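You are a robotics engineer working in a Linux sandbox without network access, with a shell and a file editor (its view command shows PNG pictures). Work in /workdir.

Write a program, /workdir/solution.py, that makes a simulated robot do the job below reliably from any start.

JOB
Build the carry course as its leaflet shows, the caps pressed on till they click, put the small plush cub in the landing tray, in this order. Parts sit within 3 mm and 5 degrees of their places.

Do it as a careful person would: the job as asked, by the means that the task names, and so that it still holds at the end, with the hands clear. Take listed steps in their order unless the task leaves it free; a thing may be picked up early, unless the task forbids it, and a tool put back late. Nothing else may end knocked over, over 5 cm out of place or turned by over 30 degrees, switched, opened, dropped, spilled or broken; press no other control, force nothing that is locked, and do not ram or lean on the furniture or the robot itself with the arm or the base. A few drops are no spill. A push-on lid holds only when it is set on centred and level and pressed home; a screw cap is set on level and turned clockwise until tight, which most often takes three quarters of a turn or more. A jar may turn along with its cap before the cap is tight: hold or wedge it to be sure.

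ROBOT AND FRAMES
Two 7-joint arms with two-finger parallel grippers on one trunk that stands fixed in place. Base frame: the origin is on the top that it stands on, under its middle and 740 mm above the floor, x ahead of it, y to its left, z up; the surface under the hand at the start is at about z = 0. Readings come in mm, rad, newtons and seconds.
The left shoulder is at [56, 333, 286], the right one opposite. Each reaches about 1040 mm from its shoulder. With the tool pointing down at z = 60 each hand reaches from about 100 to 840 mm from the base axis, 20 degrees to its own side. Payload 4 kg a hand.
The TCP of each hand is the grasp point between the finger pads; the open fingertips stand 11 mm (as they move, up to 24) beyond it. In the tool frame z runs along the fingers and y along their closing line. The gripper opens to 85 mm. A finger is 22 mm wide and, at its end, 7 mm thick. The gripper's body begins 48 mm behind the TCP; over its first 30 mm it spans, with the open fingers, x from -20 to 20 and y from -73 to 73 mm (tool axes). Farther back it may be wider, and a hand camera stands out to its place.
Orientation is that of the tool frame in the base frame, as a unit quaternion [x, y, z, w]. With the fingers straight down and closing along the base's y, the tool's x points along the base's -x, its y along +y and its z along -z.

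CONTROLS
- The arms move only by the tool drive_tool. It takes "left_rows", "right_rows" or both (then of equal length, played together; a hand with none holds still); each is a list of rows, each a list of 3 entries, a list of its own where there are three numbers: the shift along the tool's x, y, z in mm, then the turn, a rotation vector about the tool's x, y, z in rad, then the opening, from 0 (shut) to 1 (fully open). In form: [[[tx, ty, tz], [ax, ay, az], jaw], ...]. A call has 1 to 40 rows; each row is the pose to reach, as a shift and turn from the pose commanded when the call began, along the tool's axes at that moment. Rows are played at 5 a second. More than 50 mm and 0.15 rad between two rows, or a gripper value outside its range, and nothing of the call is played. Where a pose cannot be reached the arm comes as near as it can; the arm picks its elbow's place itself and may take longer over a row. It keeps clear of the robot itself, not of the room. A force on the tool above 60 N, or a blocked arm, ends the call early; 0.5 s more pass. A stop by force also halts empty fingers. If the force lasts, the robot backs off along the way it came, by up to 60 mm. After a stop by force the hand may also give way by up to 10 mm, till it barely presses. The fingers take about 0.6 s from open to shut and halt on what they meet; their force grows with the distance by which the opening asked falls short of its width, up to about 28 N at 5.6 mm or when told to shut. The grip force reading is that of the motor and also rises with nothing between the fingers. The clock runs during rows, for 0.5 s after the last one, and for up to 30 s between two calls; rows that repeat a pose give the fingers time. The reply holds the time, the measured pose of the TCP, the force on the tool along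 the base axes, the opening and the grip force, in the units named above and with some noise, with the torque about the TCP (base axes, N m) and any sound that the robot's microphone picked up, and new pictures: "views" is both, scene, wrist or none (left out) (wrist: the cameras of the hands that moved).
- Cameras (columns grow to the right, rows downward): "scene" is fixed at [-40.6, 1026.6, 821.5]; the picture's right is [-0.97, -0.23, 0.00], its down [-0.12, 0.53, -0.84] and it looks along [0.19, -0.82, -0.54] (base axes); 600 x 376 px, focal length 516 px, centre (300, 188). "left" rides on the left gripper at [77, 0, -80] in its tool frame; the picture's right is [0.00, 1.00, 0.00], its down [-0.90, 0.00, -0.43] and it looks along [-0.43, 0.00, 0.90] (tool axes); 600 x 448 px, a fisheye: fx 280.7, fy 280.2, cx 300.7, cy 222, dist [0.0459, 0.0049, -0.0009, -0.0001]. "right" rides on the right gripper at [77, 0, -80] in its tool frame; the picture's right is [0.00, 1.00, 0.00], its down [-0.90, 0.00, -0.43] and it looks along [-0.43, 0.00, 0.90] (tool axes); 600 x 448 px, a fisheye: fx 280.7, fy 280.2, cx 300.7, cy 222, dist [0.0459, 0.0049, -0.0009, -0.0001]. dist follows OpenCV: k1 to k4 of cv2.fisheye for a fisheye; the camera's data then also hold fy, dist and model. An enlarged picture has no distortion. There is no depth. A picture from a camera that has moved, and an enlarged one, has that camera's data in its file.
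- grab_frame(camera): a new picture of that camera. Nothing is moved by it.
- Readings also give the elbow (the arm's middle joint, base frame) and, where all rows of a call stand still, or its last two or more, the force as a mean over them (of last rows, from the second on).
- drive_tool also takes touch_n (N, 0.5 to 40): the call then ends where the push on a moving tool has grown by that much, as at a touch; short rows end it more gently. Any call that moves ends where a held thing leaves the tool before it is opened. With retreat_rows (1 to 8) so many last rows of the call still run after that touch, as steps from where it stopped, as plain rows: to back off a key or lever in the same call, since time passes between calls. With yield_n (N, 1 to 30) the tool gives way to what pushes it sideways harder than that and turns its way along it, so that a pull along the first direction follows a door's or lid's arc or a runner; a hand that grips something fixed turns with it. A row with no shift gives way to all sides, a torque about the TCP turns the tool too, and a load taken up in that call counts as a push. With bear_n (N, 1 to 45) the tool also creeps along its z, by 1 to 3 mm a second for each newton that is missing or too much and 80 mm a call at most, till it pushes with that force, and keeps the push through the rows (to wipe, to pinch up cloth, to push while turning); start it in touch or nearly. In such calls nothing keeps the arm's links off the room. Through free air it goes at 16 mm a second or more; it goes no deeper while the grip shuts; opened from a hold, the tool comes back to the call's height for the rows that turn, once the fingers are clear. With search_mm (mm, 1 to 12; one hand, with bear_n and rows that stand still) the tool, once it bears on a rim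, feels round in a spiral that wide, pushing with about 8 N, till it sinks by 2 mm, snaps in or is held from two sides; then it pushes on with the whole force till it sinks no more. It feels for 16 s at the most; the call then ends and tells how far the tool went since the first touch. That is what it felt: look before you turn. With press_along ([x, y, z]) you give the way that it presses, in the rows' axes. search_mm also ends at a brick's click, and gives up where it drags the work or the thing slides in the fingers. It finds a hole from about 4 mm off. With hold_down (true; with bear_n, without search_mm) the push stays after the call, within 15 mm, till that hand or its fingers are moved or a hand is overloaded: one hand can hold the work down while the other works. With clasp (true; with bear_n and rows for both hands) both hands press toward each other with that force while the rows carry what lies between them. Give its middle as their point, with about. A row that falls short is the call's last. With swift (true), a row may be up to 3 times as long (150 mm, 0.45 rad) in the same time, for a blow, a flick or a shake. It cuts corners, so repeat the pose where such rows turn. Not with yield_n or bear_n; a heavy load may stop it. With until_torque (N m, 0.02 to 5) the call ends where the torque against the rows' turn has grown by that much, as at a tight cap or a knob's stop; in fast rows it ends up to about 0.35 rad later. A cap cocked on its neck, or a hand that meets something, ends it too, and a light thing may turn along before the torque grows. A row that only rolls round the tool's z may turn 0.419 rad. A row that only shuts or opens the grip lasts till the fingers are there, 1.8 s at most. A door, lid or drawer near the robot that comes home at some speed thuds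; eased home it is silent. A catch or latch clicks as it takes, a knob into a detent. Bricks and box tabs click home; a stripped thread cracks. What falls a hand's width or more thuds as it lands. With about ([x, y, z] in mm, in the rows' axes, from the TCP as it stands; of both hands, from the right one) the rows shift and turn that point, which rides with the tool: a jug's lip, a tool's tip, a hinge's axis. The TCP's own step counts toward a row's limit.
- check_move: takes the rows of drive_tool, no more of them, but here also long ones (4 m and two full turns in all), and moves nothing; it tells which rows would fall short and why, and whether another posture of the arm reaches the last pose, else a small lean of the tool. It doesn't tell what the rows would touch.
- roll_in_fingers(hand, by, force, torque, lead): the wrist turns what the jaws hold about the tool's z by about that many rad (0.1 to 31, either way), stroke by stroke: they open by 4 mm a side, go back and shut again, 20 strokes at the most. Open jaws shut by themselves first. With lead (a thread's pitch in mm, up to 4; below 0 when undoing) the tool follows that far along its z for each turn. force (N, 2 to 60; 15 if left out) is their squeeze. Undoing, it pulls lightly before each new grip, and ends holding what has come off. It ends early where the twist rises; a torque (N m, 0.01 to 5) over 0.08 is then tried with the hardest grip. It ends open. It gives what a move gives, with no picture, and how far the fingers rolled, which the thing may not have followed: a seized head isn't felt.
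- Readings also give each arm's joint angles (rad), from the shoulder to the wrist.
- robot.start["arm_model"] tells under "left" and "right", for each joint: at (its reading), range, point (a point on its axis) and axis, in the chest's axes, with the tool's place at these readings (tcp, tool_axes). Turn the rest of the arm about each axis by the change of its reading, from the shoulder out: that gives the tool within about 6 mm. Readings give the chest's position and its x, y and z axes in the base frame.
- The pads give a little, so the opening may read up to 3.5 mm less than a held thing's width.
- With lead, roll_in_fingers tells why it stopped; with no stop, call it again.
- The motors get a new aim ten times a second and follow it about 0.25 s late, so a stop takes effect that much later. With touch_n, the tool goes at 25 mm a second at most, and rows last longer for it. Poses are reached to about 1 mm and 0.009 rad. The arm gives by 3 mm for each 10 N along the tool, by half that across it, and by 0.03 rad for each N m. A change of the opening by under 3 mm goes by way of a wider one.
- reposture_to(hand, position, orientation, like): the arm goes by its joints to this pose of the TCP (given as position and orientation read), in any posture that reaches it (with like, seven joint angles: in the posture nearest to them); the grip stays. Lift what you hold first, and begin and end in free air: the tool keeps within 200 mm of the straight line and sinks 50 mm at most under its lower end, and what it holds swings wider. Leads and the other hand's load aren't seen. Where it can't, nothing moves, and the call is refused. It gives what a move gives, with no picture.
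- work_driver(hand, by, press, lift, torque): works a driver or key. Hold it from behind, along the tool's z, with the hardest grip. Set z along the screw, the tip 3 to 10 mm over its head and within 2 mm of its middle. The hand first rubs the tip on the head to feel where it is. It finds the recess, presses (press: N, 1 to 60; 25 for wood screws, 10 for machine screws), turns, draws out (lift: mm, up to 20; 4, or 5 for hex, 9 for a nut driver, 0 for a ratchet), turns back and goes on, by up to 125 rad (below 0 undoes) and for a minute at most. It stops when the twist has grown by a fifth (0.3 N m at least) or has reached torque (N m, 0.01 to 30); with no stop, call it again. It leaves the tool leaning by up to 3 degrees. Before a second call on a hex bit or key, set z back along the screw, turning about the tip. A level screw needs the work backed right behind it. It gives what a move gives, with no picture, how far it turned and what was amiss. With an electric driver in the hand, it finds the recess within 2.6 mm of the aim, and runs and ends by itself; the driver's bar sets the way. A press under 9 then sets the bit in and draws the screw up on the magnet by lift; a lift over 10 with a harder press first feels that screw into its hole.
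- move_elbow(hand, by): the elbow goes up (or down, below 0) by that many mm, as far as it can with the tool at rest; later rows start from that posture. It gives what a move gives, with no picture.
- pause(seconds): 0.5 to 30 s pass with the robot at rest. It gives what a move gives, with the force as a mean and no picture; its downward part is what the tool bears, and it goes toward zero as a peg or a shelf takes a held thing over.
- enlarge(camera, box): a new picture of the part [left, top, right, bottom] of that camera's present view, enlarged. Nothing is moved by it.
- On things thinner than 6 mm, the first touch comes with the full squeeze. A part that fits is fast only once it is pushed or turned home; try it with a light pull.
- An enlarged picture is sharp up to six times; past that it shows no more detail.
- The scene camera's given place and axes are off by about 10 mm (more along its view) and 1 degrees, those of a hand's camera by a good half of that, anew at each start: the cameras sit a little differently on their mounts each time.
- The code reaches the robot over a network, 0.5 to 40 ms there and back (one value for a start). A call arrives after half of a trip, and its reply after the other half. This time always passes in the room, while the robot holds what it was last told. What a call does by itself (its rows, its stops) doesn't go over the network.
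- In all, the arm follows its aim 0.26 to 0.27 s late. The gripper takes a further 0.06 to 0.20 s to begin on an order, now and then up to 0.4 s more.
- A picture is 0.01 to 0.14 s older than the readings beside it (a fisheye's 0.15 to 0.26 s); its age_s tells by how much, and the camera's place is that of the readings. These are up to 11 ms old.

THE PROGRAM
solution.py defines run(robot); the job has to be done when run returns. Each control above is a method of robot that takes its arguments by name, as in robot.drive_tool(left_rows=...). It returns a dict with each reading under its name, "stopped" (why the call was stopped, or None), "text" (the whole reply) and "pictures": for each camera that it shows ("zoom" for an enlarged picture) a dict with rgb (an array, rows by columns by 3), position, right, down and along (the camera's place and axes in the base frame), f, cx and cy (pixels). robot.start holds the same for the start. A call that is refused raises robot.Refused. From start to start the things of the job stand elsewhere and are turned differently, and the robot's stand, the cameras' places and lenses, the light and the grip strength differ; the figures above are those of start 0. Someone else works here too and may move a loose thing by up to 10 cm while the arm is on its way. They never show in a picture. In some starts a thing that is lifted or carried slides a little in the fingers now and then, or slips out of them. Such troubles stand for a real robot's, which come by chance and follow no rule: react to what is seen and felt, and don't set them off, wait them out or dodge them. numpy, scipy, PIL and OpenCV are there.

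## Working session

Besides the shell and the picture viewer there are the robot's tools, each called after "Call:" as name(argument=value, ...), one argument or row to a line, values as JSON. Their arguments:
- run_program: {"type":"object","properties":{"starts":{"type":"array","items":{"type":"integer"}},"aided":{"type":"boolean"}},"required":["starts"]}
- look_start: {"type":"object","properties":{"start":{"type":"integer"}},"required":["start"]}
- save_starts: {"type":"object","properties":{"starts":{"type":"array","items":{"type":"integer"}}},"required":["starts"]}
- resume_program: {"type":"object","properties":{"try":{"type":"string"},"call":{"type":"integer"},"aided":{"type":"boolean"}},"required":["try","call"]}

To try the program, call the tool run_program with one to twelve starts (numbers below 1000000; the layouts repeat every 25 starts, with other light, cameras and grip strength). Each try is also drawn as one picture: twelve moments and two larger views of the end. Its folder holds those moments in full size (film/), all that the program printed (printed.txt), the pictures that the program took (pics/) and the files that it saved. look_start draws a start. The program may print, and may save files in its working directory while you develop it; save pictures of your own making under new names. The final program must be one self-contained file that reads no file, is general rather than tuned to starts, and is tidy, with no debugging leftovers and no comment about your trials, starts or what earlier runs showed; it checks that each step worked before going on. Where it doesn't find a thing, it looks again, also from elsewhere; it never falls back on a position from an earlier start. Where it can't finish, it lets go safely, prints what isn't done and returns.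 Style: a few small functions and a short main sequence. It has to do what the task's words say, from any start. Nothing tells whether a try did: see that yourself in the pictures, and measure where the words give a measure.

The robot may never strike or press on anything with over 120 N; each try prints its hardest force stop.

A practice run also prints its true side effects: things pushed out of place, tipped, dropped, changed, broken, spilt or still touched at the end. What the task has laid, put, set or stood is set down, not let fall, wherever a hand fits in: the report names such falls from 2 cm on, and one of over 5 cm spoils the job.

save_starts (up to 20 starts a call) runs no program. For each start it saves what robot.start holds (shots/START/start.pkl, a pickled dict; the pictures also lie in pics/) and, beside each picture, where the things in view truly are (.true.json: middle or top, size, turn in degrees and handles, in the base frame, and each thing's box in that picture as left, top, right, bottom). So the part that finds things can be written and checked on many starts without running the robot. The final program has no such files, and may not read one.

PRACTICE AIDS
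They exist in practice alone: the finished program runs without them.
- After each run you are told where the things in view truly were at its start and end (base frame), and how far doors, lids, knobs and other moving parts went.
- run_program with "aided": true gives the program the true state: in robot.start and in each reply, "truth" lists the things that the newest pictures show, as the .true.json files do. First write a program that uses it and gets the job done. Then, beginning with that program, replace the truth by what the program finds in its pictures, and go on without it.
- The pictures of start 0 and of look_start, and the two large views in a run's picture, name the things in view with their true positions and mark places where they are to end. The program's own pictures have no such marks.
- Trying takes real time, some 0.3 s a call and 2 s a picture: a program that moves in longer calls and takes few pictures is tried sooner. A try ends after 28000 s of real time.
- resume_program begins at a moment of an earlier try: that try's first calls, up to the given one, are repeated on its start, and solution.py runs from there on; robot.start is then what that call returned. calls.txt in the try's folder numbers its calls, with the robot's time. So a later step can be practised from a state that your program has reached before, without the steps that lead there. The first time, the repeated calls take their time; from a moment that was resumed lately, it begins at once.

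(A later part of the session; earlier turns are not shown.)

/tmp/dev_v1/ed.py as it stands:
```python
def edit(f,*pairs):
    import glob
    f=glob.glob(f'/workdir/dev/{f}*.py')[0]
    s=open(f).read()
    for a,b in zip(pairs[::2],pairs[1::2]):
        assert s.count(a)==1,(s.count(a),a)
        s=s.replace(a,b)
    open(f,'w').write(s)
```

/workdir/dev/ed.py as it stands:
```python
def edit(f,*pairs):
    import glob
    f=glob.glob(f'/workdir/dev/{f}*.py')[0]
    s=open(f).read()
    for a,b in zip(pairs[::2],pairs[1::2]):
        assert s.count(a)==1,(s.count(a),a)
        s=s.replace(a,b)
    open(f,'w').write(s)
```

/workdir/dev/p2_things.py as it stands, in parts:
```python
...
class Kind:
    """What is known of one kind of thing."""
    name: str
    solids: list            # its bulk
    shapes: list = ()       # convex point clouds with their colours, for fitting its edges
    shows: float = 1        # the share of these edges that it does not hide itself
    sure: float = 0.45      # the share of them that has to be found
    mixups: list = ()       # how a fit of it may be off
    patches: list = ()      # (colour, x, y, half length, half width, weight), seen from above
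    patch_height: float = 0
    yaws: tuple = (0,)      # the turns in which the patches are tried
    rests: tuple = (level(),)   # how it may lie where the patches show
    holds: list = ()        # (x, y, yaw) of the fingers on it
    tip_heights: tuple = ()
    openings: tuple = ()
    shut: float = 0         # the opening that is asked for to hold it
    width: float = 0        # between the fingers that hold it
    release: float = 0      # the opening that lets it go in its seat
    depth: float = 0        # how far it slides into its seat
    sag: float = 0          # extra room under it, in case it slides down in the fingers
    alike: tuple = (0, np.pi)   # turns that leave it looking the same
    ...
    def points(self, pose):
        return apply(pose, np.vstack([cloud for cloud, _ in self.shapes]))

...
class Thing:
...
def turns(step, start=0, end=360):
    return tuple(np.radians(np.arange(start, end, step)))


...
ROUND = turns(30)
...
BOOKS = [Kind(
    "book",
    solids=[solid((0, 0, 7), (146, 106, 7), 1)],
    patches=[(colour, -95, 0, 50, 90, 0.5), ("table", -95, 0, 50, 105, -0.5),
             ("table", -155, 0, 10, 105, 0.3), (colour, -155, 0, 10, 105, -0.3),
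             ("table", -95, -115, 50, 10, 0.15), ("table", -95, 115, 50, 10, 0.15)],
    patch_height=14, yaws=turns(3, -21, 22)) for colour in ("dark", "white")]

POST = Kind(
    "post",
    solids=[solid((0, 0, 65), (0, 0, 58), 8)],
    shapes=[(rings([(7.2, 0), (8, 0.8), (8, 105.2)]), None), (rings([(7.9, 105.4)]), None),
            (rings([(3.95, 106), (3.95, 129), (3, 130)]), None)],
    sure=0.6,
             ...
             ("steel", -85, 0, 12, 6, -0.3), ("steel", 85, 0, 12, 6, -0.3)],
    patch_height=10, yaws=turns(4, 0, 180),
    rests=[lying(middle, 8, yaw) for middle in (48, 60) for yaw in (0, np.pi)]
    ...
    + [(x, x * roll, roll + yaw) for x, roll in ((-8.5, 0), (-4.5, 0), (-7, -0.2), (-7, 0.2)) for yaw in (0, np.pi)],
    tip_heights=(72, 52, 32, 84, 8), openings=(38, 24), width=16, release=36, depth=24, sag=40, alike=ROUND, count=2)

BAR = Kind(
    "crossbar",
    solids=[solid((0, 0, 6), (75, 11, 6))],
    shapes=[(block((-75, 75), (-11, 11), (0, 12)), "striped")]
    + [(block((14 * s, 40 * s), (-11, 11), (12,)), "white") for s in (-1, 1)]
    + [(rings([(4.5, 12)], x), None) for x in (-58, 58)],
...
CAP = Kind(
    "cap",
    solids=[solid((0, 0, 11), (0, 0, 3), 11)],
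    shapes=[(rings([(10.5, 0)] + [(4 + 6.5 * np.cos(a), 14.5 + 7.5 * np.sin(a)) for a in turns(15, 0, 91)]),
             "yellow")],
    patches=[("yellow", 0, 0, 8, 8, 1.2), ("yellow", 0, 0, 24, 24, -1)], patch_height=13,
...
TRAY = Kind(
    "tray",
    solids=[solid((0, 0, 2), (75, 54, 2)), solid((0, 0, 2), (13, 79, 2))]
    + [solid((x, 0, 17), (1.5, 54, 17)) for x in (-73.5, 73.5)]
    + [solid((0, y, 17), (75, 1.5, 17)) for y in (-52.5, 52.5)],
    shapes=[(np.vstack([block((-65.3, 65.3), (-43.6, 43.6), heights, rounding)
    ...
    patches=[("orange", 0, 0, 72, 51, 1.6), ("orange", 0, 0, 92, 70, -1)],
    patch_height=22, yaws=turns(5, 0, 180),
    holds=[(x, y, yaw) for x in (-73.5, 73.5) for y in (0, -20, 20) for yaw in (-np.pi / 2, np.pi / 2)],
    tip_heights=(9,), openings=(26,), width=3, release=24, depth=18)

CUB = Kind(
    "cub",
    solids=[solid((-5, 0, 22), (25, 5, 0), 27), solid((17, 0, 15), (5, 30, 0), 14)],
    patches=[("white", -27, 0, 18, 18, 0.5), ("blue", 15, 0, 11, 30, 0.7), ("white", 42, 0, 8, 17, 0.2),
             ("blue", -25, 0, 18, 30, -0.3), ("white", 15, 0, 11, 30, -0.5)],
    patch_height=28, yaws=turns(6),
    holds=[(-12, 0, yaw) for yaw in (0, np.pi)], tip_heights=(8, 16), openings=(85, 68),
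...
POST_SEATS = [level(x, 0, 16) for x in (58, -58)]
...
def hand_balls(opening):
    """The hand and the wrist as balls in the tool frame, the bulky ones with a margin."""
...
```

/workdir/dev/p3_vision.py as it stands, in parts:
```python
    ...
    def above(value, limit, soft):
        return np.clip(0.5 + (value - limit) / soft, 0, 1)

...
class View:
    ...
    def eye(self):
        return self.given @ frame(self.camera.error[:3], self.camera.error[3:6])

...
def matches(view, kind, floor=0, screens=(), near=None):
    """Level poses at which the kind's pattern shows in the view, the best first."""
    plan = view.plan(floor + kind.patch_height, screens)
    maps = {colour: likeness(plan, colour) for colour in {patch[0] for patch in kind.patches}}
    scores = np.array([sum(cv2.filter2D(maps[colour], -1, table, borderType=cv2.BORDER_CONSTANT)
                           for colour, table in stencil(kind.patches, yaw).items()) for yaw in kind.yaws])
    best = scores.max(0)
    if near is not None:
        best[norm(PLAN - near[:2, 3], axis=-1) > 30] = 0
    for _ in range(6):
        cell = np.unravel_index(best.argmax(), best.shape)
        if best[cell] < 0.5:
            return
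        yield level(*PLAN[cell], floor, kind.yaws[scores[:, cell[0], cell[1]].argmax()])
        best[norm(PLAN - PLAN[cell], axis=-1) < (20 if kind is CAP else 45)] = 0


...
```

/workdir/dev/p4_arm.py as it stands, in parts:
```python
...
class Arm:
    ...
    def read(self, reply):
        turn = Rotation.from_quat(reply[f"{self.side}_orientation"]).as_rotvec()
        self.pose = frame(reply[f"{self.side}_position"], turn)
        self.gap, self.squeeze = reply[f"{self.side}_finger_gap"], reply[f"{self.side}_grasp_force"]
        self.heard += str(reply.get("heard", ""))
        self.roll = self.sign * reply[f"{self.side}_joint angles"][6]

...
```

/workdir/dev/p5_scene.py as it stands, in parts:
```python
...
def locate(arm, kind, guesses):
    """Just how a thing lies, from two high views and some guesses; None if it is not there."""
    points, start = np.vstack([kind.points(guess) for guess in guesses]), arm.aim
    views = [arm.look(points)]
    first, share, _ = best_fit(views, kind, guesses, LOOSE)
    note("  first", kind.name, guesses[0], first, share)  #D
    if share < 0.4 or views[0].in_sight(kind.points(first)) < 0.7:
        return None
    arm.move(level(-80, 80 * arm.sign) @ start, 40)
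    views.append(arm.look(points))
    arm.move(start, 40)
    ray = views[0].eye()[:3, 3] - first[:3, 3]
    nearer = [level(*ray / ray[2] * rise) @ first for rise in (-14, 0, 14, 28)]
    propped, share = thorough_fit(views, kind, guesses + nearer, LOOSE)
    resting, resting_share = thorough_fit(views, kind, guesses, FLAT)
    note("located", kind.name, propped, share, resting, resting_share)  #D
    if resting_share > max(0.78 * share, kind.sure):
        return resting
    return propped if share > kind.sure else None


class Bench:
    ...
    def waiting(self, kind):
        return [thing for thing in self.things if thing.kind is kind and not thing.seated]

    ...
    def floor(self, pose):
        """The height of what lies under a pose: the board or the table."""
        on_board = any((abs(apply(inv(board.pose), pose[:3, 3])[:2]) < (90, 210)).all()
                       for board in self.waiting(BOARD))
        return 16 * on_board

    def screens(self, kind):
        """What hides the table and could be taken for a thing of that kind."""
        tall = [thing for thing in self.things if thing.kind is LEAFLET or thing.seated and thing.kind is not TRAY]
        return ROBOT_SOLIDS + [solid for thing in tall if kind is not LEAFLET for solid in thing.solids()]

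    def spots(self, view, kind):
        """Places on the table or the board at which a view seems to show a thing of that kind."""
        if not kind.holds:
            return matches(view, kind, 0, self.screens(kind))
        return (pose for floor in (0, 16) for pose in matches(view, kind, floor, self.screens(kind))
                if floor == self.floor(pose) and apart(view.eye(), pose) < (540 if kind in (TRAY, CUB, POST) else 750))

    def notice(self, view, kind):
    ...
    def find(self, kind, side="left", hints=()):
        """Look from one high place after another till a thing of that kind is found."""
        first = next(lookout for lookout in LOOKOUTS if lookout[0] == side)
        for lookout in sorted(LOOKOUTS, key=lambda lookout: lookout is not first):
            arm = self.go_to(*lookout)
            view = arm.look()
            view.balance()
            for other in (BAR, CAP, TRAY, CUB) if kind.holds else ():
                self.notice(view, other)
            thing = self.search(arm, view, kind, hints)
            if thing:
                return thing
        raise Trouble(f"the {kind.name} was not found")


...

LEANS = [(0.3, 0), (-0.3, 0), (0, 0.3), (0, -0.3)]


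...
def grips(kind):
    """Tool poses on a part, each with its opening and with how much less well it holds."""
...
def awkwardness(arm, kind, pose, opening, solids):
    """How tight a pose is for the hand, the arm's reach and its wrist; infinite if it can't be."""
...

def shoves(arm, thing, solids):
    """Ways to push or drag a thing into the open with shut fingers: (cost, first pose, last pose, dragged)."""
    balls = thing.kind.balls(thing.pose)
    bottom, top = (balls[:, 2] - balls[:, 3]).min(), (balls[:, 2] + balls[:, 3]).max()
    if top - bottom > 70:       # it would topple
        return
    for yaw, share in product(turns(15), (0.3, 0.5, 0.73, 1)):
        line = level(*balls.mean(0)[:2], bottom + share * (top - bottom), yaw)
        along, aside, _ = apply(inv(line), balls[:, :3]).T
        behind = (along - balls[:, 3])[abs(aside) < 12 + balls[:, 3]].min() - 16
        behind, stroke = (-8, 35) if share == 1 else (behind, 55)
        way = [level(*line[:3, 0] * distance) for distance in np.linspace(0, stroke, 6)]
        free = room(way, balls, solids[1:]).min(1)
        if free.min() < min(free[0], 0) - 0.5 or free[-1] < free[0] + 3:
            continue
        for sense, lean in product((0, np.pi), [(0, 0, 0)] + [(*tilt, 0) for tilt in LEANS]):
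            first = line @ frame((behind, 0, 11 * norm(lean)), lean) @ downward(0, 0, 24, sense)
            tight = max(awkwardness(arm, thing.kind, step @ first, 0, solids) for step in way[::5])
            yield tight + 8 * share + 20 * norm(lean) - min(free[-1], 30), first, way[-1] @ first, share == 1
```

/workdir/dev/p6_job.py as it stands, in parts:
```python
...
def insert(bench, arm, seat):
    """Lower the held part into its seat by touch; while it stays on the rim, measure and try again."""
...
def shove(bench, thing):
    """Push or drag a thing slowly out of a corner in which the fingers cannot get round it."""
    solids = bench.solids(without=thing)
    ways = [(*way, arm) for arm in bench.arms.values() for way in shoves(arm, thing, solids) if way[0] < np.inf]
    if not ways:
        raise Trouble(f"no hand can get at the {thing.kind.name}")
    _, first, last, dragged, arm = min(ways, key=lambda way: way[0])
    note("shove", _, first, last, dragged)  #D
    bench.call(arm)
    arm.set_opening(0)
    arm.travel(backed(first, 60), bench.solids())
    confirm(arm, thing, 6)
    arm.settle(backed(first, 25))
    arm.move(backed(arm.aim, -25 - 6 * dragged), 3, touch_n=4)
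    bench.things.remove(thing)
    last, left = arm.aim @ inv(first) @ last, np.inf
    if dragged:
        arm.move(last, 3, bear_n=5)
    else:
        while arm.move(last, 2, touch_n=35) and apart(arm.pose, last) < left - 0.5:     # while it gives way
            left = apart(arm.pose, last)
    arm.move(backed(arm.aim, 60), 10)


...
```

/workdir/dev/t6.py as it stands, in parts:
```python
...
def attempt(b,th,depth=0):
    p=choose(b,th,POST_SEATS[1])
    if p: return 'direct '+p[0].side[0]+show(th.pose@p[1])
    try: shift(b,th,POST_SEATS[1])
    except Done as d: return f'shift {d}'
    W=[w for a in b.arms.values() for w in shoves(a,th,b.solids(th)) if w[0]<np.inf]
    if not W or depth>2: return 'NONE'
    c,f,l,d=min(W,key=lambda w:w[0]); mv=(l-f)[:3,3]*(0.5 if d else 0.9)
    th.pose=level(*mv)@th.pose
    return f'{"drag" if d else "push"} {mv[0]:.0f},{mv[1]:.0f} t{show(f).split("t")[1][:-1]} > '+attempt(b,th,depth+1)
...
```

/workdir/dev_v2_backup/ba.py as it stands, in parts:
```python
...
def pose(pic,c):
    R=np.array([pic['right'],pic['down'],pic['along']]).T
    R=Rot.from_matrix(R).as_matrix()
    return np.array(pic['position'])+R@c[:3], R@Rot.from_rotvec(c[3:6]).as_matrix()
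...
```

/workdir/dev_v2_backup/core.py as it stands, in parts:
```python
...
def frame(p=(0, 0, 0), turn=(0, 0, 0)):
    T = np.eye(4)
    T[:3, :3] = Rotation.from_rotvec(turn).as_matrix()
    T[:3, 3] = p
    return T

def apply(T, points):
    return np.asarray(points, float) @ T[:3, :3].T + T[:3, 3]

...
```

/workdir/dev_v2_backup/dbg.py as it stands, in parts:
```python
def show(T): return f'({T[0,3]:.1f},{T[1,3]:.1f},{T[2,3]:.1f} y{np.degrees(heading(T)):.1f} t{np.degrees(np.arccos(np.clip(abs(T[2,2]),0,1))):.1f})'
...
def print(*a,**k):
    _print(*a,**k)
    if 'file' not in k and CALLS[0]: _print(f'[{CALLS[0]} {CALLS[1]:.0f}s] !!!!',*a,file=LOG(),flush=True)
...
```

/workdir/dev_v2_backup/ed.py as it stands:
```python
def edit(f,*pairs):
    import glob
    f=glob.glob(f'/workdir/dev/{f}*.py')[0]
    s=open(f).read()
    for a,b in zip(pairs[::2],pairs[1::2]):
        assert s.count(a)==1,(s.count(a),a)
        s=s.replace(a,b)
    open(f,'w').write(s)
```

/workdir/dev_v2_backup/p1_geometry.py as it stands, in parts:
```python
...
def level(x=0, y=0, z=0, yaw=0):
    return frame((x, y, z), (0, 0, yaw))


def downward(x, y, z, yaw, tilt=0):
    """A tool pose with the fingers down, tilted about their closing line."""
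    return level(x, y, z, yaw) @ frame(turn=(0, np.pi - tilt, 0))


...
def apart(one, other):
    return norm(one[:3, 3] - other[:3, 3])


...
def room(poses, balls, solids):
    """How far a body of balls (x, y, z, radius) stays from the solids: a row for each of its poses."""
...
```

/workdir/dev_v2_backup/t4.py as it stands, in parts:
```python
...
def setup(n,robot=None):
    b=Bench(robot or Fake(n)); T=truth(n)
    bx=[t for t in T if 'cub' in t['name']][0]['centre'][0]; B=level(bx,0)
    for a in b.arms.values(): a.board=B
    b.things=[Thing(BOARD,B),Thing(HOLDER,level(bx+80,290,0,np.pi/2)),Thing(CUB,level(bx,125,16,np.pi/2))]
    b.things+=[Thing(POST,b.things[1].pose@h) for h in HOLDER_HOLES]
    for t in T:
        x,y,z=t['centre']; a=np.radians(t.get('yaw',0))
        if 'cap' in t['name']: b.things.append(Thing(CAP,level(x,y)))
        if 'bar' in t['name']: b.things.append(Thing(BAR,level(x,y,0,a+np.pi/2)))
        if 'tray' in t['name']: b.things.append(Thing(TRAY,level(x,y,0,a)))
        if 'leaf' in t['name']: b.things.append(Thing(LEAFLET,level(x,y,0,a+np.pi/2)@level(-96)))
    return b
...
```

```bash
cd /workdir; python3 - <<'E'
import sys; sys.path.insert(0,'dev')
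from ed import edit
edit('p2_','''    patch_height: float = 0
''','''    patch_height: float = 0
    score: float = 0.5      # how well the patches have to match
    sight: float = 750      # from how far away it is looked for
''','''    patch_height=14, yaws=turns(3, -21, 22)) for''','''    patch_height=14, score=0.78, sight=600, yaws=turns(3, -21, 22)) for''',
'patch_height=10, yaws=turns(4, 0, 180),','patch_height=10, sight=540, yaws=turns(4, 0, 180),',
'patch_height=22, yaws=turns(5, 0, 180),','patch_height=22, sight=540, yaws=turns(5, 0, 180),',
'patch_height=28, yaws=turns(6),','patch_height=28, score=0.8, sight=540, yaws=turns(6),',
'sag=40, alike=ROUND','sag=40, alike=ROUND',
'release=24, depth=18)','release=24, depth=18, sag=15)')
edit('p3_','if best[cell] < 0.5:','if best[cell] < (kind.score if near is None else 0.5):')
edit('p5_','''        if not kind.holds:
            return matches(view, kind, 0, self.screens(kind))
        return (pose for floor in (0, 16) for pose in matches(view, kind, floor, self.screens(kind))
                if floor == self.floor(pose) and apart(view.eye(), pose) < (540 if kind in (TRAY, CUB, POST) else 750))
''','''        return (pose for floor in (0, 16) for pose in matches(view, kind, floor, self.screens(kind))
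                if floor == (self.floor(pose) if kind.holds else 0) and apart(view.eye(), pose) < kind.sight)
''','for other in (BAR, CAP, TRAY, CUB) if kind.holds else ():','for other in (*BOOKS, BAR, CAP, TRAY, CUB) if kind.holds else ():',
'''    if resting_share > max(0.78 * share, kind.sure):
        return resting
    return propped if share > kind.sure else None
''','''    if resting_share > kind.sure and (resting_share > 0.78 * share
                                      or abs(kind.points(propped) - kind.points(resting)).max() < 6):
        return resting
    return propped if share > kind.sure else None
''')
s=open('dev/p5_scene.py').read()
s=s[:s.index('def shoves(')]+'''def ease(kind, pose, walls):
    """How much room a thing has there, above all for fingers that come from above."""
    poses = [pose @ grip for grip, opening, _ in grips(kind) if opening == kind.openings[0]]
    for_fingers = room([pose for pose in poses if pose[2, 2] < -0.9], hand_balls(kind.openings[0]), walls).min(1).max()
    return min(for_fingers, 15) + 0.4 * min(room([pose], kind.balls(level()), walls).min(), 40)


def shoves(bench, thing):
    """Ways to push or drag a thing into the open with shut fingers: (cost, arm, first pose, last pose, dragged)."""
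    kind, solids, balls = thing.kind, bench.solids(without=thing), thing.kind.balls(thing.pose)
    bottom, top = (balls[:, 2] - balls[:, 3]).min(), (balls[:, 2] + balls[:, 3]).max()
    walls = [(pose, half, radius) for pose, half, radius in solids if pose[2, 3] + half[2] + radius > bottom + 5]
    before = ease(kind, thing.pose, walls)
    for yaw, stroke in product(turns(15), (15, 30, 50)):
        way = [level(*distance * level(yaw=yaw)[:3, 0]) for distance in np.linspace(0, stroke, 6)]
        free, gain = room(way, balls, walls).min(1), ease(kind, way[-1] @ thing.pose, walls) - before
        if free.min() < min(free[0], 0) - 0.5 or gain < 2 or top - bottom > 70:
            continue
        for arm, share, sense, lean in product(bench.arms.values(), (0.3, 0.5, 0.73, 1), (0, np.pi), LEANS):
            line = level(*balls.mean(0)[:2], bottom + share * (top - bottom), yaw)
            along, aside, _ = apply(inv(line), balls[:, :3]).T
            behind = -6 if share == 1 else (along - balls[:, 3])[abs(aside) < 12 + balls[:, 3]].min() - 16
            first = line @ frame((behind, 0, 11 * norm(lean)), lean) @ downward(0, 0, 24, sense)
            last = level(*(stroke + 5) * line[:3, 0]) @ first
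            tight = max(awkwardness(arm, kind, pose, 0, solids) for pose in (first, last))
            yield tight + 8 * share + 20 * norm(lean) - gain, arm, first, last, share == 1
'''
s=s.replace('''
LEANS = [(0.3, 0), (-0.3, 0), (0, 0.3), (0, -0.3)]''','''LEANS = [(0, 0, 0), (0.3, 0, 0), (-0.3, 0, 0), (0, 0.3, 0), (0, -0.3, 0)]''')
open('dev/p5_scene.py','w').write(s)
edit('p6_','''    solids = bench.solids(without=thing)
    ways = [(*way, arm) for arm in bench.arms.values() for way in shoves(arm, thing, solids) if way[0] < np.inf]
''','''    ways = [way for way in shoves(bench, thing) if way[0] < np.inf]
''','_, first, last, dragged, arm = min','_, arm, first, last, dragged = min')
edit('t4','''    b.things+=[Thing(POST,b.things[1]''','''    b.things+=[Thing(BOOKS[0],level(bx+310,340,0,0.052)),Thing(BOOKS[1],level(bx+310,-450,0,-0.07))]
    b.things+=[Thing(POST,b.things[1]''')
edit('t6','''    W=[w for a in b.arms.values() for w in shoves(a,th,b.solids(th)) if w[0]<np.inf]''','''    W=[w for w in shoves(b,th) if w[0]<np.inf]''','c,f,l,d=min','c,_,f,l,d=min')
E
cat > dev/t13.py <<'E'
import sys; sys.path.insert(0,'dev')
exec(open('dev/t4.py').read().split("if __name__")[0])
for n,kind,pos in ((9,BAR,None),(11,CAP,(398,220)),(13,CAP,(425,204))):
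    b=setup(n)
    for p,s in zip(b.waiting(POST),POST_SEATS): p.pose=b.things[0].pose@s; p.seated=True
    th=b.waiting(kind)[0] if pos is None else min(b.waiting(kind),key=lambda t:norm(t.pose[:2,3]-pos))
    t=time.time(); W=sorted((w for w in shoves(b,th) if w[0]<np.inf),key=lambda w:w[0]); print(n,show(th.pose),len(W),f'{time.time()-t:.0f}s')
    for w in W[:5]: print('   ',round(w[0],1),w[1].side,show(w[2]),show(w[3]),w[4])
E
python3 dev/t13.py
```

```text
9 (343.0,286.0,0.0 y-96.0 t0.0) 443 2s
    -4.6 left (341.4,291.8,36.0 y105.0 t0.0) (355.7,238.7,36.0 y105.0 t0.0) True
    -4.3 left (341.4,291.8,36.0 y-75.0 t0.0) (355.7,238.7,36.0 y-75.0 t0.0) True
    -4.2 right (341.4,291.8,36.0 y-75.0 t0.0) (355.7,238.7,36.0 y-75.0 t0.0) True
    -2.9 right (341.4,291.8,36.0 y105.0 t0.0) (355.7,238.7,36.0 y105.0 t0.0) True
    -0.3 right (343.0,194.3,30.0 y-90.0 t0.0) (343.0,249.3,30.0 y-90.0 t0.0) False
11 (398.0,220.0,0.0 y-0.0 t0.0) 49 2s
    -10.1 left (392.0,220.0,49.0 y180.0 t0.0) (447.0,220.0,49.0 y180.0 t0.0) True
    -9.9 right (392.0,220.0,49.0 y180.0 t0.0) (447.0,220.0,49.0 y180.0 t0.0) True
    -9.2 right (392.0,220.0,49.0 y-0.0 t0.0) (447.0,220.0,49.0 y-0.0 t0.0) True
    -4.5 right (392.0,212.9,51.2 y-0.0 t17.2) (447.0,212.9,51.2 y-0.0 t17.2) True
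    -4.5 left (392.0,227.1,51.2 y180.0 t17.2) (447.0,227.1,51.2 y180.0 t17.2) True
13 (425.0,204.0,0.0 y-0.0 t0.0) 620 4s
    -12.3 right (420.8,208.2,49.0 y-45.0 t0.0) (445.5,183.5,49.0 y-45.0 t0.0) True
    -12.1 left (422.0,209.2,49.0 y120.0 t0.0) (449.5,161.6,49.0 y120.0 t0.0) True
    -12.1 right (419.8,207.0,49.0 y-30.0 t0.0) (450.1,189.5,49.0 y-30.0 t0.0) True
    -11.7 right (422.0,209.2,49.0 y-60.0 t0.0) (449.5,161.6,49.0 y-60.0 t0.0) True
    -11.3 left (419.2,202.4,49.0 y15.0 t0.0) (453.0,211.5,49.0 y15.0 t0.0) True
```

```bash
cd /workdir; python3 - <<'E'
import sys; sys.path.insert(0,'dev')
from ed import edit
edit('p5_','''    poses = [pose @ grip for grip, opening, _ in grips(kind) if opening == kind.openings[0]]
    for_fingers = room([pose for pose in poses if pose[2, 2] < -0.9], hand_balls(kind.openings[0]), walls).min(1).max()
''','''    poses = sorted((pose @ grip for grip, _, _ in grips(kind)), key=lambda pose: pose[2, 2])[:120]
    for_fingers = room(poses, hand_balls(kind.openings[0]), walls).min(1).max()
''','''    before = ease(kind, thing.pose, walls)
''','''    before = ease(kind, thing.pose, walls)
    shares = (0.3, 0.5, 0.73, 1) if top - bottom < 20 else (0.3, 0.5, 0.73) if top - bottom < 70 else ()
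''',' or gain < 2 or top - bottom > 70:',' or gain < 2:','product(bench.arms.values(), (0.3, 0.5, 0.73, 1), (0','product(bench.arms.values(), shares, (0')
E
python3 dev/t13.py; python3 dev/t4.py 0 1 2 3 4 5 6 7 8 9 10 11 12 13 14 15 16 17 18 19 2>&1 | grep -v "post\|cub" | cut -c1-170
```

```text
9 (343.0,286.0,0.0 y-96.0 t0.0) 382 2s
    -4.2 left (341.4,291.8,36.0 y105.0 t0.0) (355.7,238.7,36.0 y105.0 t0.0) True
    -3.8 left (341.4,291.8,36.0 y-75.0 t0.0) (355.7,238.7,36.0 y-75.0 t0.0) True
    -3.8 right (341.4,291.8,36.0 y-75.0 t0.0) (355.7,238.7,36.0 y-75.0 t0.0) True
    -2.4 right (341.4,291.8,36.0 y105.0 t0.0) (355.7,238.7,36.0 y105.0 t0.0) True
    -0.8 left (341.4,291.8,36.0 y105.0 t0.0) (350.5,258.0,36.0 y105.0 t0.0) True
11 (398.0,220.0,0.0 y-0.0 t0.0) 12 1s
    -4.3 left (371.0,220.0,41.4 y180.0 t0.0) (426.0,220.0,41.4 y180.0 t0.0) False
    -4.2 right (371.0,220.0,41.4 y180.0 t0.0) (426.0,220.0,41.4 y180.0 t0.0) False
    -3.6 right (371.0,220.0,41.4 y-0.0 t0.0) (426.0,220.0,41.4 y-0.0 t0.0) False
    -2.3 left (371.0,220.0,41.4 y-0.0 t0.0) (426.0,220.0,41.4 y-0.0 t0.0) False
    -1.6 right (371.0,212.9,43.7 y180.0 t17.2) (426.0,212.9,43.7 y180.0 t17.2) False
13 (425.0,204.0,0.0 y-0.0 t0.0) 251 3s
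    -10.2 left (398.9,197.0,41.4 y-165.0 t0.0) (432.7,206.1,41.4 y-165.0 t0.0) False
    -10.0 right (398.9,197.0,41.4 y-165.0 t0.0) (432.7,206.1,41.4 y-165.0 t0.0) False
    -9.2 left (401.6,190.5,41.4 y-150.0 t0.0) (431.9,208.0,41.4 y-150.0 t0.0) False
    -9.1 right (398.9,197.0,41.4 y15.0 t0.0) (432.7,206.1,41.4 y15.0 t0.0) False
    -9.0 left (398.9,197.0,41.4 y15.0 t0.0) (432.7,206.1,41.4 y15.0 t0.0) False
start 0
   crossbar r0 6.4 (83.0,141.0,29.0 y-31.0 t0.0) o38 h201 | l0 9.5 (87.9,138.1,31.4 y149.0 t24.0) o38 h203 1s
   cap r0 8.2 (295.5,320.5,29.8 y-120.0 t12.0) o37 h202 | l0 8.3 (299.9,323.0,29.8 y180.0 t12.0) o37 h202 1s
   cap r0 9.5 (449.0,68.0,28.0 y-0.0 t0.0) o37 h200 | l0 9.8 (449.0,68.0,28.0 y-0.0 t0.0) o37 h228 1s
   tray r0 4.5 (356.2,-389.6,33.0 y-85.0 t0.0) o26 h127 | l0 6.4 (209.5,-399.5,34.8 y95.0 t12.0) o26 h129 0s
start 1
   crossbar r0 6.9 (274.0,296.0,29.0 y161.0 t0.0) o38 h201 | l0 8.3 (276.8,295.1,30.8 y161.0 t12.0) o38 h203 0s
   cap r0 9.0 (326.5,362.5,29.8 y-120.0 t12.0) o37 h202 | l0 7.6 (328.0,365.0,28.0 y180.0 t0.0) o37 h200 1s
   cap r0 7.3 (464.0,101.0,28.0 y-30.0 t0.0) o37 h200 | l0 7.7 (464.0,101.0,28.0 y120.0 t0.0) o37 h228 1s
   tray r0 4.2 (355.8,-458.1,33.0 y-133.0 t0.0) o26 h108 | l0 5.9 (250.2,-355.7,34.8 y47.0 t12.0) o26 h129 0s
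start 2
   crossbar r0 7.9 (65.6,160.5,30.8 y-119.0 t12.0) o38 h203 | l0 25.8 (51.0,134.2,30.8 y-119.0 t12.0) o38 h230 0s
   cap r0 8.2 (443.0,108.0,28.0 y-0.0 t0.0) o37 h200 | l0 8.8 (443.0,108.0,28.0 y-0.0 t0.0) o37 h200 1s
   cap r0 9.0 (243.0,399.1,29.8 y-90.0 t12.0) o37 h202 | l0 9.2 (245.5,403.5,29.8 y-150.0 t12.0) o37 h202 1s
   tray r0 4.5 (327.3,-431.7,33.0 y157.0 t0.0) o26 h127 | l0 6.6 (382.0,-295.2,34.8 y157.0 t12.0) o26 h129 0s
start 3
   crossbar r none/0 | l0 10.5 (197.1,371.5,30.9 y-138.0 t36.0) o38 h203 0s
   cap r0 10.2 (335.5,369.5,29.8 y-120.0 t12.0) o37 h202 | l0 8.4 (337.0,372.0,28.0 y-150.0 t0.0) o37 h200 1s
   cap r0 7.4 (44.0,110.0,28.0 y-150.0 t0.0) o37 h200 | l0 13.7 (46.5,108.5,29.8 y-30.0 t12.0) o37 h299 1s
   tray r0 7.8 (192.9,-380.2,34.9 y112.0 t36.0) o26 h123 | l0 5.9 (325.1,-314.8,34.8 y112.0 t12.0) o26 h129 0s
start 4
   crossbar r0 7.4 (257.0,326.0,29.0 y178.0 t0.0) o38 h201 | l0 8.8 (259.9,325.9,30.8 y178.0 t12.0) o38 h203 0s
   cap r0 10.6 (446.1,292.0,29.8 y180.0 t12.0) o37 h202 | l0 7.5 (449.0,292.0,28.0 y180.0 t0.0) o37 h200 1s
   cap r0 10.3 (402.0,380.3,30.4 y-90.0 t24.0) o37 h202 | l0 7.1 (402.0,386.0,28.0 y90.0 t0.0) o37 h200 1s
   tray r0 4.9 (288.5,-472.6,33.0 y171.0 t0.0) o26 h128 | l0 6.2 (308.6,-326.9,34.8 y-9.0 t12.0) o26 h129 0s
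start 5
   crossbar r0 8.2 (285.8,346.2,30.8 y-74.0 t12.0) o38 h203 | l0 9.9 (286.6,343.5,31.4 y106.0 t24.0) o38 h203 0s
   cap r0 7.4 (83.0,182.0,28.0 y180.0 t0.0) o37 h200 | l0 10.9 (85.8,177.1,30.4 y120.0 t24.0) o37 h202 1s
   cap r0 10.4 (158.9,360.2,30.4 y150.0 t24.0) o37 h202 | l0 11.6 (161.9,365.1,29.9 y-165.0 t36.0) o37 h202 1s
   tray r0 5.0 (331.6,-403.5,33.0 y-81.0 t0.0) o26 h108 | l0 8.5 (330.7,-397.9,35.4 y99.0 t24.0) o26 h127 0s
start 6
   crossbar r0 7.3 (230.0,329.0,29.0 y-84.0 t0.0) o38 h201 | l0 13.0 (230.9,320.8,30.9 y-84.0 t36.0) o38 h203 0s
   cap r0 7.4 (324.0,256.0,28.0 y-90.0 t0.0) o37 h200 | l0 7.9 (324.0,256.0,28.0 y-90.0 t0.0) o37 h200 1s
   cap r0 9.9 (361.0,395.3,30.4 y-90.0 t24.0) o37 h202 | l0 7.1 (361.0,401.0,28.0 y-90.0 t0.0) o37 h200 1s
   tray r0 4.4 (354.4,-340.2,33.0 y-80.0 t0.0) o26 h128 | l0 6.2 (209.1,-362.9,34.8 y100.0 t12.0) o26 h129 0s
start 7
   crossbar r0 8.3 (311.5,358.1,30.8 y-100.0 t12.0) o38 h203 | l0 8.3 (312.0,361.0,29.0 y-100.0 t0.0) o38 h201 0s
   cap r0 8.8 (450.0,242.0,28.0 y180.0 t0.0) o37 h200 | l0 7.5 (450.0,242.0,28.0 y180.0 t0.0) o37 h200 1s
   cap r0 7.4 (443.0,97.0,28.0 y180.0 t0.0) o37 h200 | l0 7.3 (443.0,97.0,28.0 y180.0 t0.0) o37 h228 1s
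   tray r0 5.1 (294.6,-434.1,34.8 y160.0 t12.0) o26 h129 | l0 5.7 (342.1,-294.9,33.0 y160.0 t0.0) o26 h128 0s
start 8
   crossbar r0 7.5 (216.0,320.0,29.0 y-72.0 t0.0) o38 h201 | l0 12.8 (218.5,312.2,30.9 y-72.0 t36.0) o38 h203 0s
   cap r0 8.0 (343.0,258.0,28.0 y180.0 t0.0) o37 h200 | l0 8.1 (343.0,258.0,28.0 y180.0 t0.0) o37 h200 1s
   cap r0 7.7 (300.0,307.0,28.0 y150.0 t0.0) o37 h200 | l0 8.3 (302.9,307.0,29.8 y180.0 t12.0) o37 h202 1s
   tray r0 4.7 (318.5,-425.9,33.0 y152.0 t0.0) o26 h128 | l0 6.5 (384.9,-294.7,34.8 y152.0 t12.0) o26 h129 0s
start 9
   crossbar r none/0 | l none/0 0s
   cap r0 8.5 (390.0,98.0,28.0 y-30.0 t0.0) o37 h200 | l0 9.5 (390.0,98.0,28.0 y30.0 t0.0) o37 h200 1s
   cap r none/60 | l0 12.8 (-28.9,303.9,33.9 y15.0 t36.0) o37 h227 3s
   tray r0 6.4 (324.1,-435.7,34.8 y-107.0 t12.0) o26 h129 | l0 8.9 (325.0,-433.0,35.4 y73.0 t24.0) o26 h127 0s
start 10
   crossbar r0 9.2 (136.3,203.5,31.4 y-77.0 t24.0) o38 h203 | l0 10.0 (136.3,203.5,31.4 y103.0 t24.0) o38 h203 0s
   cap r0 8.4 (177.0,-11.0,28.0 y-120.0 t0.0) o37 h228 | l0 8.4 (177.0,-11.0,28.0 y60.0 t0.0) o37 h200 1s
   cap r0 6.9 (483.0,97.0,28.0 y-120.0 t0.0) o37 h200 | l0 6.7 (483.0,97.0,28.0 y-120.0 t0.0) o37 h228 1s
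   tray r0 4.2 (347.8,-476.8,33.0 y172.0 t0.0) o26 h108 | l1 7.5 (365.3,-330.8,34.8 y172.0 t12.0) o26 h129 0s
start 11
   crossbar r1 8.4 (325.0,306.0,26.0 y-83.0 t0.0) o38 h198 | l0 7.9 (325.0,306.0,29.0 y-83.0 t0.0) o38 h201 1s
   cap r none/0 | l none/0 1s
   cap r0 8.4 (467.5,-30.5,29.8 y120.0 t12.0) o37 h229 | l0 8.1 (466.0,-28.0,28.0 y30.0 t0.0) o37 h228 1s
   tray r0 4.1 (403.7,-417.8,33.0 y-120.0 t0.0) o26 h108 | l0 5.6 (277.8,-341.7,34.8 y60.0 t12.0) o26 h129 0s
start 12
   crossbar r0 8.4 (211.3,340.4,30.8 y-63.0 t12.0) o38 h203 | l0 12.1 (213.7,335.7,30.9 y117.0 t36.0) o38 h203 0s
   cap r0 6.7 (104.0,143.0,28.0 y-0.0 t0.0) o37 h200 | l0 9.5 (106.8,138.1,30.4 y120.0 t24.0) o37 h202 1s
   cap r0 7.4 (440.0,154.0,28.0 y180.0 t0.0) o37 h200 | l0 7.2 (440.0,154.0,28.0 y180.0 t0.0) o37 h200 1s
   tray r0 4.1 (420.9,-399.7,33.0 y-108.0 t0.0) o26 h128 | l0 5.6 (282.0,-351.5,34.8 y72.0 t12.0) o26 h129 0s
start 13
   crossbar r0 9.9 (335.3,354.1,30.8 y-85.0 t12.0) o38 h203 | l0 8.5 (335.0,357.0,29.0 y95.0 t0.0) o38 h201 0s
   cap r0 7.9 (206.0,327.0,28.0 y-120.0 t0.0) o37 h200 | l0 10.8 (211.5,325.5,30.4 y165.0 t24.0) o37 h202 1s
   cap r0 22.4 (422.2,203.2,33.8 y-165.0 t12.0) o27 h206 | l0 22.5 (422.2,203.2,33.8 y-165.0 t12.0) o27 h206 1s
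   tray r0 4.9 (333.0,-333.0,33.0 y-75.0 t0.0) o26 h128 | l0 6.5 (332.2,-330.2,34.8 y105.0 t12.0) o26 h129 0s
start 14
   crossbar r0 6.8 (228.0,282.0,29.0 y168.0 t0.0) o38 h201 | l0 9.3 (233.6,280.8,31.4 y168.0 t24.0) o38 h203 0s
   cap r0 9.6 (282.0,422.3,30.4 y-90.0 t24.0) o37 h202 | l0 8.3 (284.5,429.5,29.8 y-150.0 t12.0) o37 h202 1s
   cap r0 11.6 (196.5,-31.5,29.8 y150.0 t12.0) o37 h202 | l0 11.5 (196.5,-31.5,29.8 y150.0 t12.0) o37 h202 1s
   tray r0 5.1 (333.3,-350.5,33.0 y-73.0 t0.0) o26 h127 | l0 6.7 (332.4,-347.7,34.8 y107.0 t12.0) o26 h129 0s
start 15
   crossbar r0 8.3 (232.0,345.0,29.0 y-179.0 t0.0) o38 h201 | l0 9.3 (237.7,345.1,31.4 y-179.0 t24.0) o38 h203 0s
   cap r0 6.7 (171.0,158.0,28.0 y-0.0 t0.0) o37 h200 | l0 9.2 (173.5,156.5,29.8 y150.0 t12.0) o37 h202 1s
   cap r0 8.3 (194.0,56.0,28.0 y180.0 t0.0) o37 h200 | l0 8.7 (194.0,56.0,28.0 y180.0 t0.0) o37 h200 1s
   tray r0 6.1 (226.6,-454.5,34.8 y179.0 t12.0) o26 h110 | l5 8.2 (249.2,-307.9,34.8 y-1.0 t12.0) o26 h129 1s
start 16
   crossbar r0 7.0 (71.0,182.0,29.0 y-161.0 t0.0) o38 h201 | l none/59 2s
   cap r0 9.9 (194.0,-38.0,32.0 y165.0 t0.0) o37 h204 | l0 9.6 (194.0,-38.0,32.0 y165.0 t0.0) o37 h204 2s
   cap r0 8.2 (231.0,341.0,28.0 y-120.0 t0.0) o37 h200 | l0 9.7 (236.7,341.0,30.4 y180.0 t24.0) o37 h202 1s
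   tray r0 6.1 (230.4,-467.1,34.8 y171.0 t12.0) o26 h129 | l none/8 1s
start 17
   crossbar r none/8 | l0 10.7 (196.3,337.3,30.9 y-140.0 t36.0) o38 h203 1s
   cap r0 10.2 (390.2,423.1,30.4 y-120.0 t24.0) o37 h202 | l0 6.8 (393.0,428.0,28.0 y180.0 t0.0) o37 h228 1s
   cap r0 12.9 (431.5,342.5,34.4 y-165.0 t24.0) o37 h206 | l0 9.1 (437.0,344.0,28.0 y-165.0 t0.0) o37 h200 1s
   tray r0 6.0 (294.7,-395.1,34.8 y-119.0 t12.0) o26 h129 | l0 8.1 (296.0,-392.7,35.4 y-119.0 t24.0) o26 h127 0s
start 18
   crossbar r0 7.2 (459.0,119.0,29.0 y-103.0 t0.0) o38 h201 | l0 7.0 (459.0,119.0,29.0 y77.0 t0.0) o38 h201 1s
   cap r0 8.2 (315.5,314.5,29.8 y-120.0 t12.0) o37 h202 | l0 8.2 (319.9,317.0,29.8 y180.0 t12.0) o37 h202 1s
   cap r0 9.5 (163.9,291.2,30.4 y150.0 t24.0) o37 h202 | l0 11.5 (166.9,291.9,29.9 y165.0 t36.0) o37 h202 1s
   tray r0 4.4 (345.6,-417.2,33.0 y-132.0 t0.0) o26 h128 | l0 5.1 (236.4,-318.8,33.0 y48.0 t0.0) o26 h128 0s
start 19
   crossbar r0 7.5 (268.0,324.0,29.0 y-31.0 t0.0) o38 h201 | l0 8.6 (270.5,322.5,30.8 y149.0 t12.0) o38 h203 0s
   cap r0 11.2 (437.2,372.1,30.4 y-120.0 t24.0) o37 h202 | l0 7.7 (440.0,377.0,28.0 y-150.0 t0.0) o37 h228 1s
   cap r0 10.8 (100.9,13.8,30.4 y-150.0 t24.0) o37 h202 | l0 11.3 (100.9,13.8,30.4 y-150.0 t24.0) o37 h202 1s
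   tray r0 4.4 (427.5,-355.1,33.0 y-71.0 t0.0) o26 h128 | l0 6.5 (287.6,-400.2,34.8 y109.0 t12.0) o26 h129 0s
```

```bash
cd /workdir; sed -n '/\[195 /,/\[249 /p' runs/021_start50/log.txt | cut -c1-190 | grep -v "  first"; echo; sed -n '/\[108 /,/\[135 /p' runs/021_start56/log.txt | cut -c1-190| grep -v "  first"
```

```text
[195 303s] chosen left 36.16 (368.6,133.4,55.4 y-172.0 t22.6) (245.8,-9.6,48.6 y29.9 t46.0) 38
[199 320s]    drive left {'touch_n': 8} [334.4, 128.2, 134.6] F [0.1, -0.1, 0.5] gap 38.7  
[201 322s] measure post (392.0,136.7,26.2 y-172.0 t68.6) -> (391.2,136.7,26.2 y-172.1 t68.6) 0.86
[202 323s]    drive left {'touch_n': 6} [340.6, 130.1, 119.6] F [0.7, -1.0, 0.1] gap 38.3  
[203 327s]    drive left {'touch_n': 4} [367.8, 134.0, 54.6] F [-0.5, 0.2, -0.2] gap 38.3  
[205 328s] measure post (391.2,136.7,26.2 y-172.1 t68.6) -> (389.7,136.5,26.2 y-172.1 t68.6) 0.96
[206 329s] gripped (367.7,133.9,54.7 y-171.9 t22.4) 15.8 23.9 -0.45
[211 340s]    drive left {'touch_n': 8} [246.2, -9.3, 136.2] F [0.7, -1.1, -0.5] gap 15.8  
[213 341s] measure post (262.2,0.1,105.3 y30.0 t0.3) -> (258.7,-2.0,103.8 y29.9 t10.7) 0.82
[213 341s] !!!! the post does not go into its place; trying again
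[217 346s] measure post (258.4,-1.9,144.8 y29.9 t10.7) -> (258.6,-1.8,145.0 y29.9 t9.7) 0.84
[218 353s]    drive left {'touch_n': 4} [245.8, -9.7, 123.3] F [0.4, -0.3, -1.2] gap 15.8  
[219 357s]    drive left {'touch_n': 4} [246.4, -9.8, 72.3] F [-0.6, -0.5, 0.5] gap 15.8 row 18 (left hand): the force on the tool changed by as much as was a 
[221 361s]    drive left {'touch_n': 15} [215.0, -27.1, 107.0] F [0.3, 0.5, 0.8] gap 30.0  
[227 370s] sight crossbar (83.9,142.7,0.0 y149.0 t0.0)
[227 370s] sight cap (449.7,67.7,0.0 y-0.0 t0.0)
[227 370s] sight cap (298.5,324.5,0.0 y-0.0 t0.0)
[227 370s] sight cub (318.0,126.0,16.0 y102.0 t0.0)
[239 388s] sight cap (449.5,69.1,0.0 y-0.0 t0.0)
[239 388s] sight cap (298.1,323.8,0.0 y-0.0 t0.0)
[239 388s] sight tray (282.4,-396.0,0.0 y6.1 t0.0)
[239 388s] sight cub (501.0,-480.0,0.0 y-96.0 t0.0)
[249 397s] located post (265.6,-20.2,33.7 y-168.2 t76.7) 0.82 (261.3,-4.2,8.0 y-159.7 t90.0) 0.48

[108 153s] chosen left 39.0 (400.5,-87.2,40.9 y-133.0 t45.2) (361.2,-5.6,48.6 y18.3 t46.0) 38
[112 161s]    drive left {'touch_n': 8} [367.6, -138.4, 101.1] F [-0.4, -0.2, 0.8] gap 38.4  
[114 162s] measure post (420.3,-61.1,24.0 y-133.0 t90.0) -> (420.5,-60.1,24.0 y-133.0 t90.0) 0.75
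[115 164s]    drive left {'touch_n': 6} [375.2, -128.1, 89.9] F [0.3, 0.6, 0.8] gap 38.4  
[116 168s]    drive left {'touch_n': 4} [401.2, -86.9, 41.0] F [0.0, -0.7, -0.4] gap 38.4  
[118 169s] measure post (420.5,-60.1,24.0 y-133.0 t90.0) -> (419.8,-60.8,24.0 y-133.0 t90.0) 0.94
[119 170s] gripped (401.9,-87.5,41.8 y-133.1 t45.4) 16.1 35.1 1.48
[125 184s]    drive left {'touch_n': 8} [359.3, -5.4, 136.0] F [0.0, 0.2, -0.9] gap 16.1  
[127 185s] measure post (376.7,0.5,104.2 y29.9 t0.2) -> (381.2,2.9,102.3 y30.0 t12.2) 0.8
[127 185s] !!!! the post does not go into its place; trying again
[131 190s] measure post (382.3,2.8,143.8 y30.0 t12.2) -> (389.6,5.0,143.0 y29.6 t23.3) 0.78
[134 196s]    drive left {'touch_n': 8} [168.8, -10.2, 118.9] F [0.5, 0.4, -0.7] gap 16.1  
[135 200s]    drive left {'touch_n': 4} [169.7, -9.9, 64.9] F [-0.4, -0.5, -0.5] gap 16.1  
```

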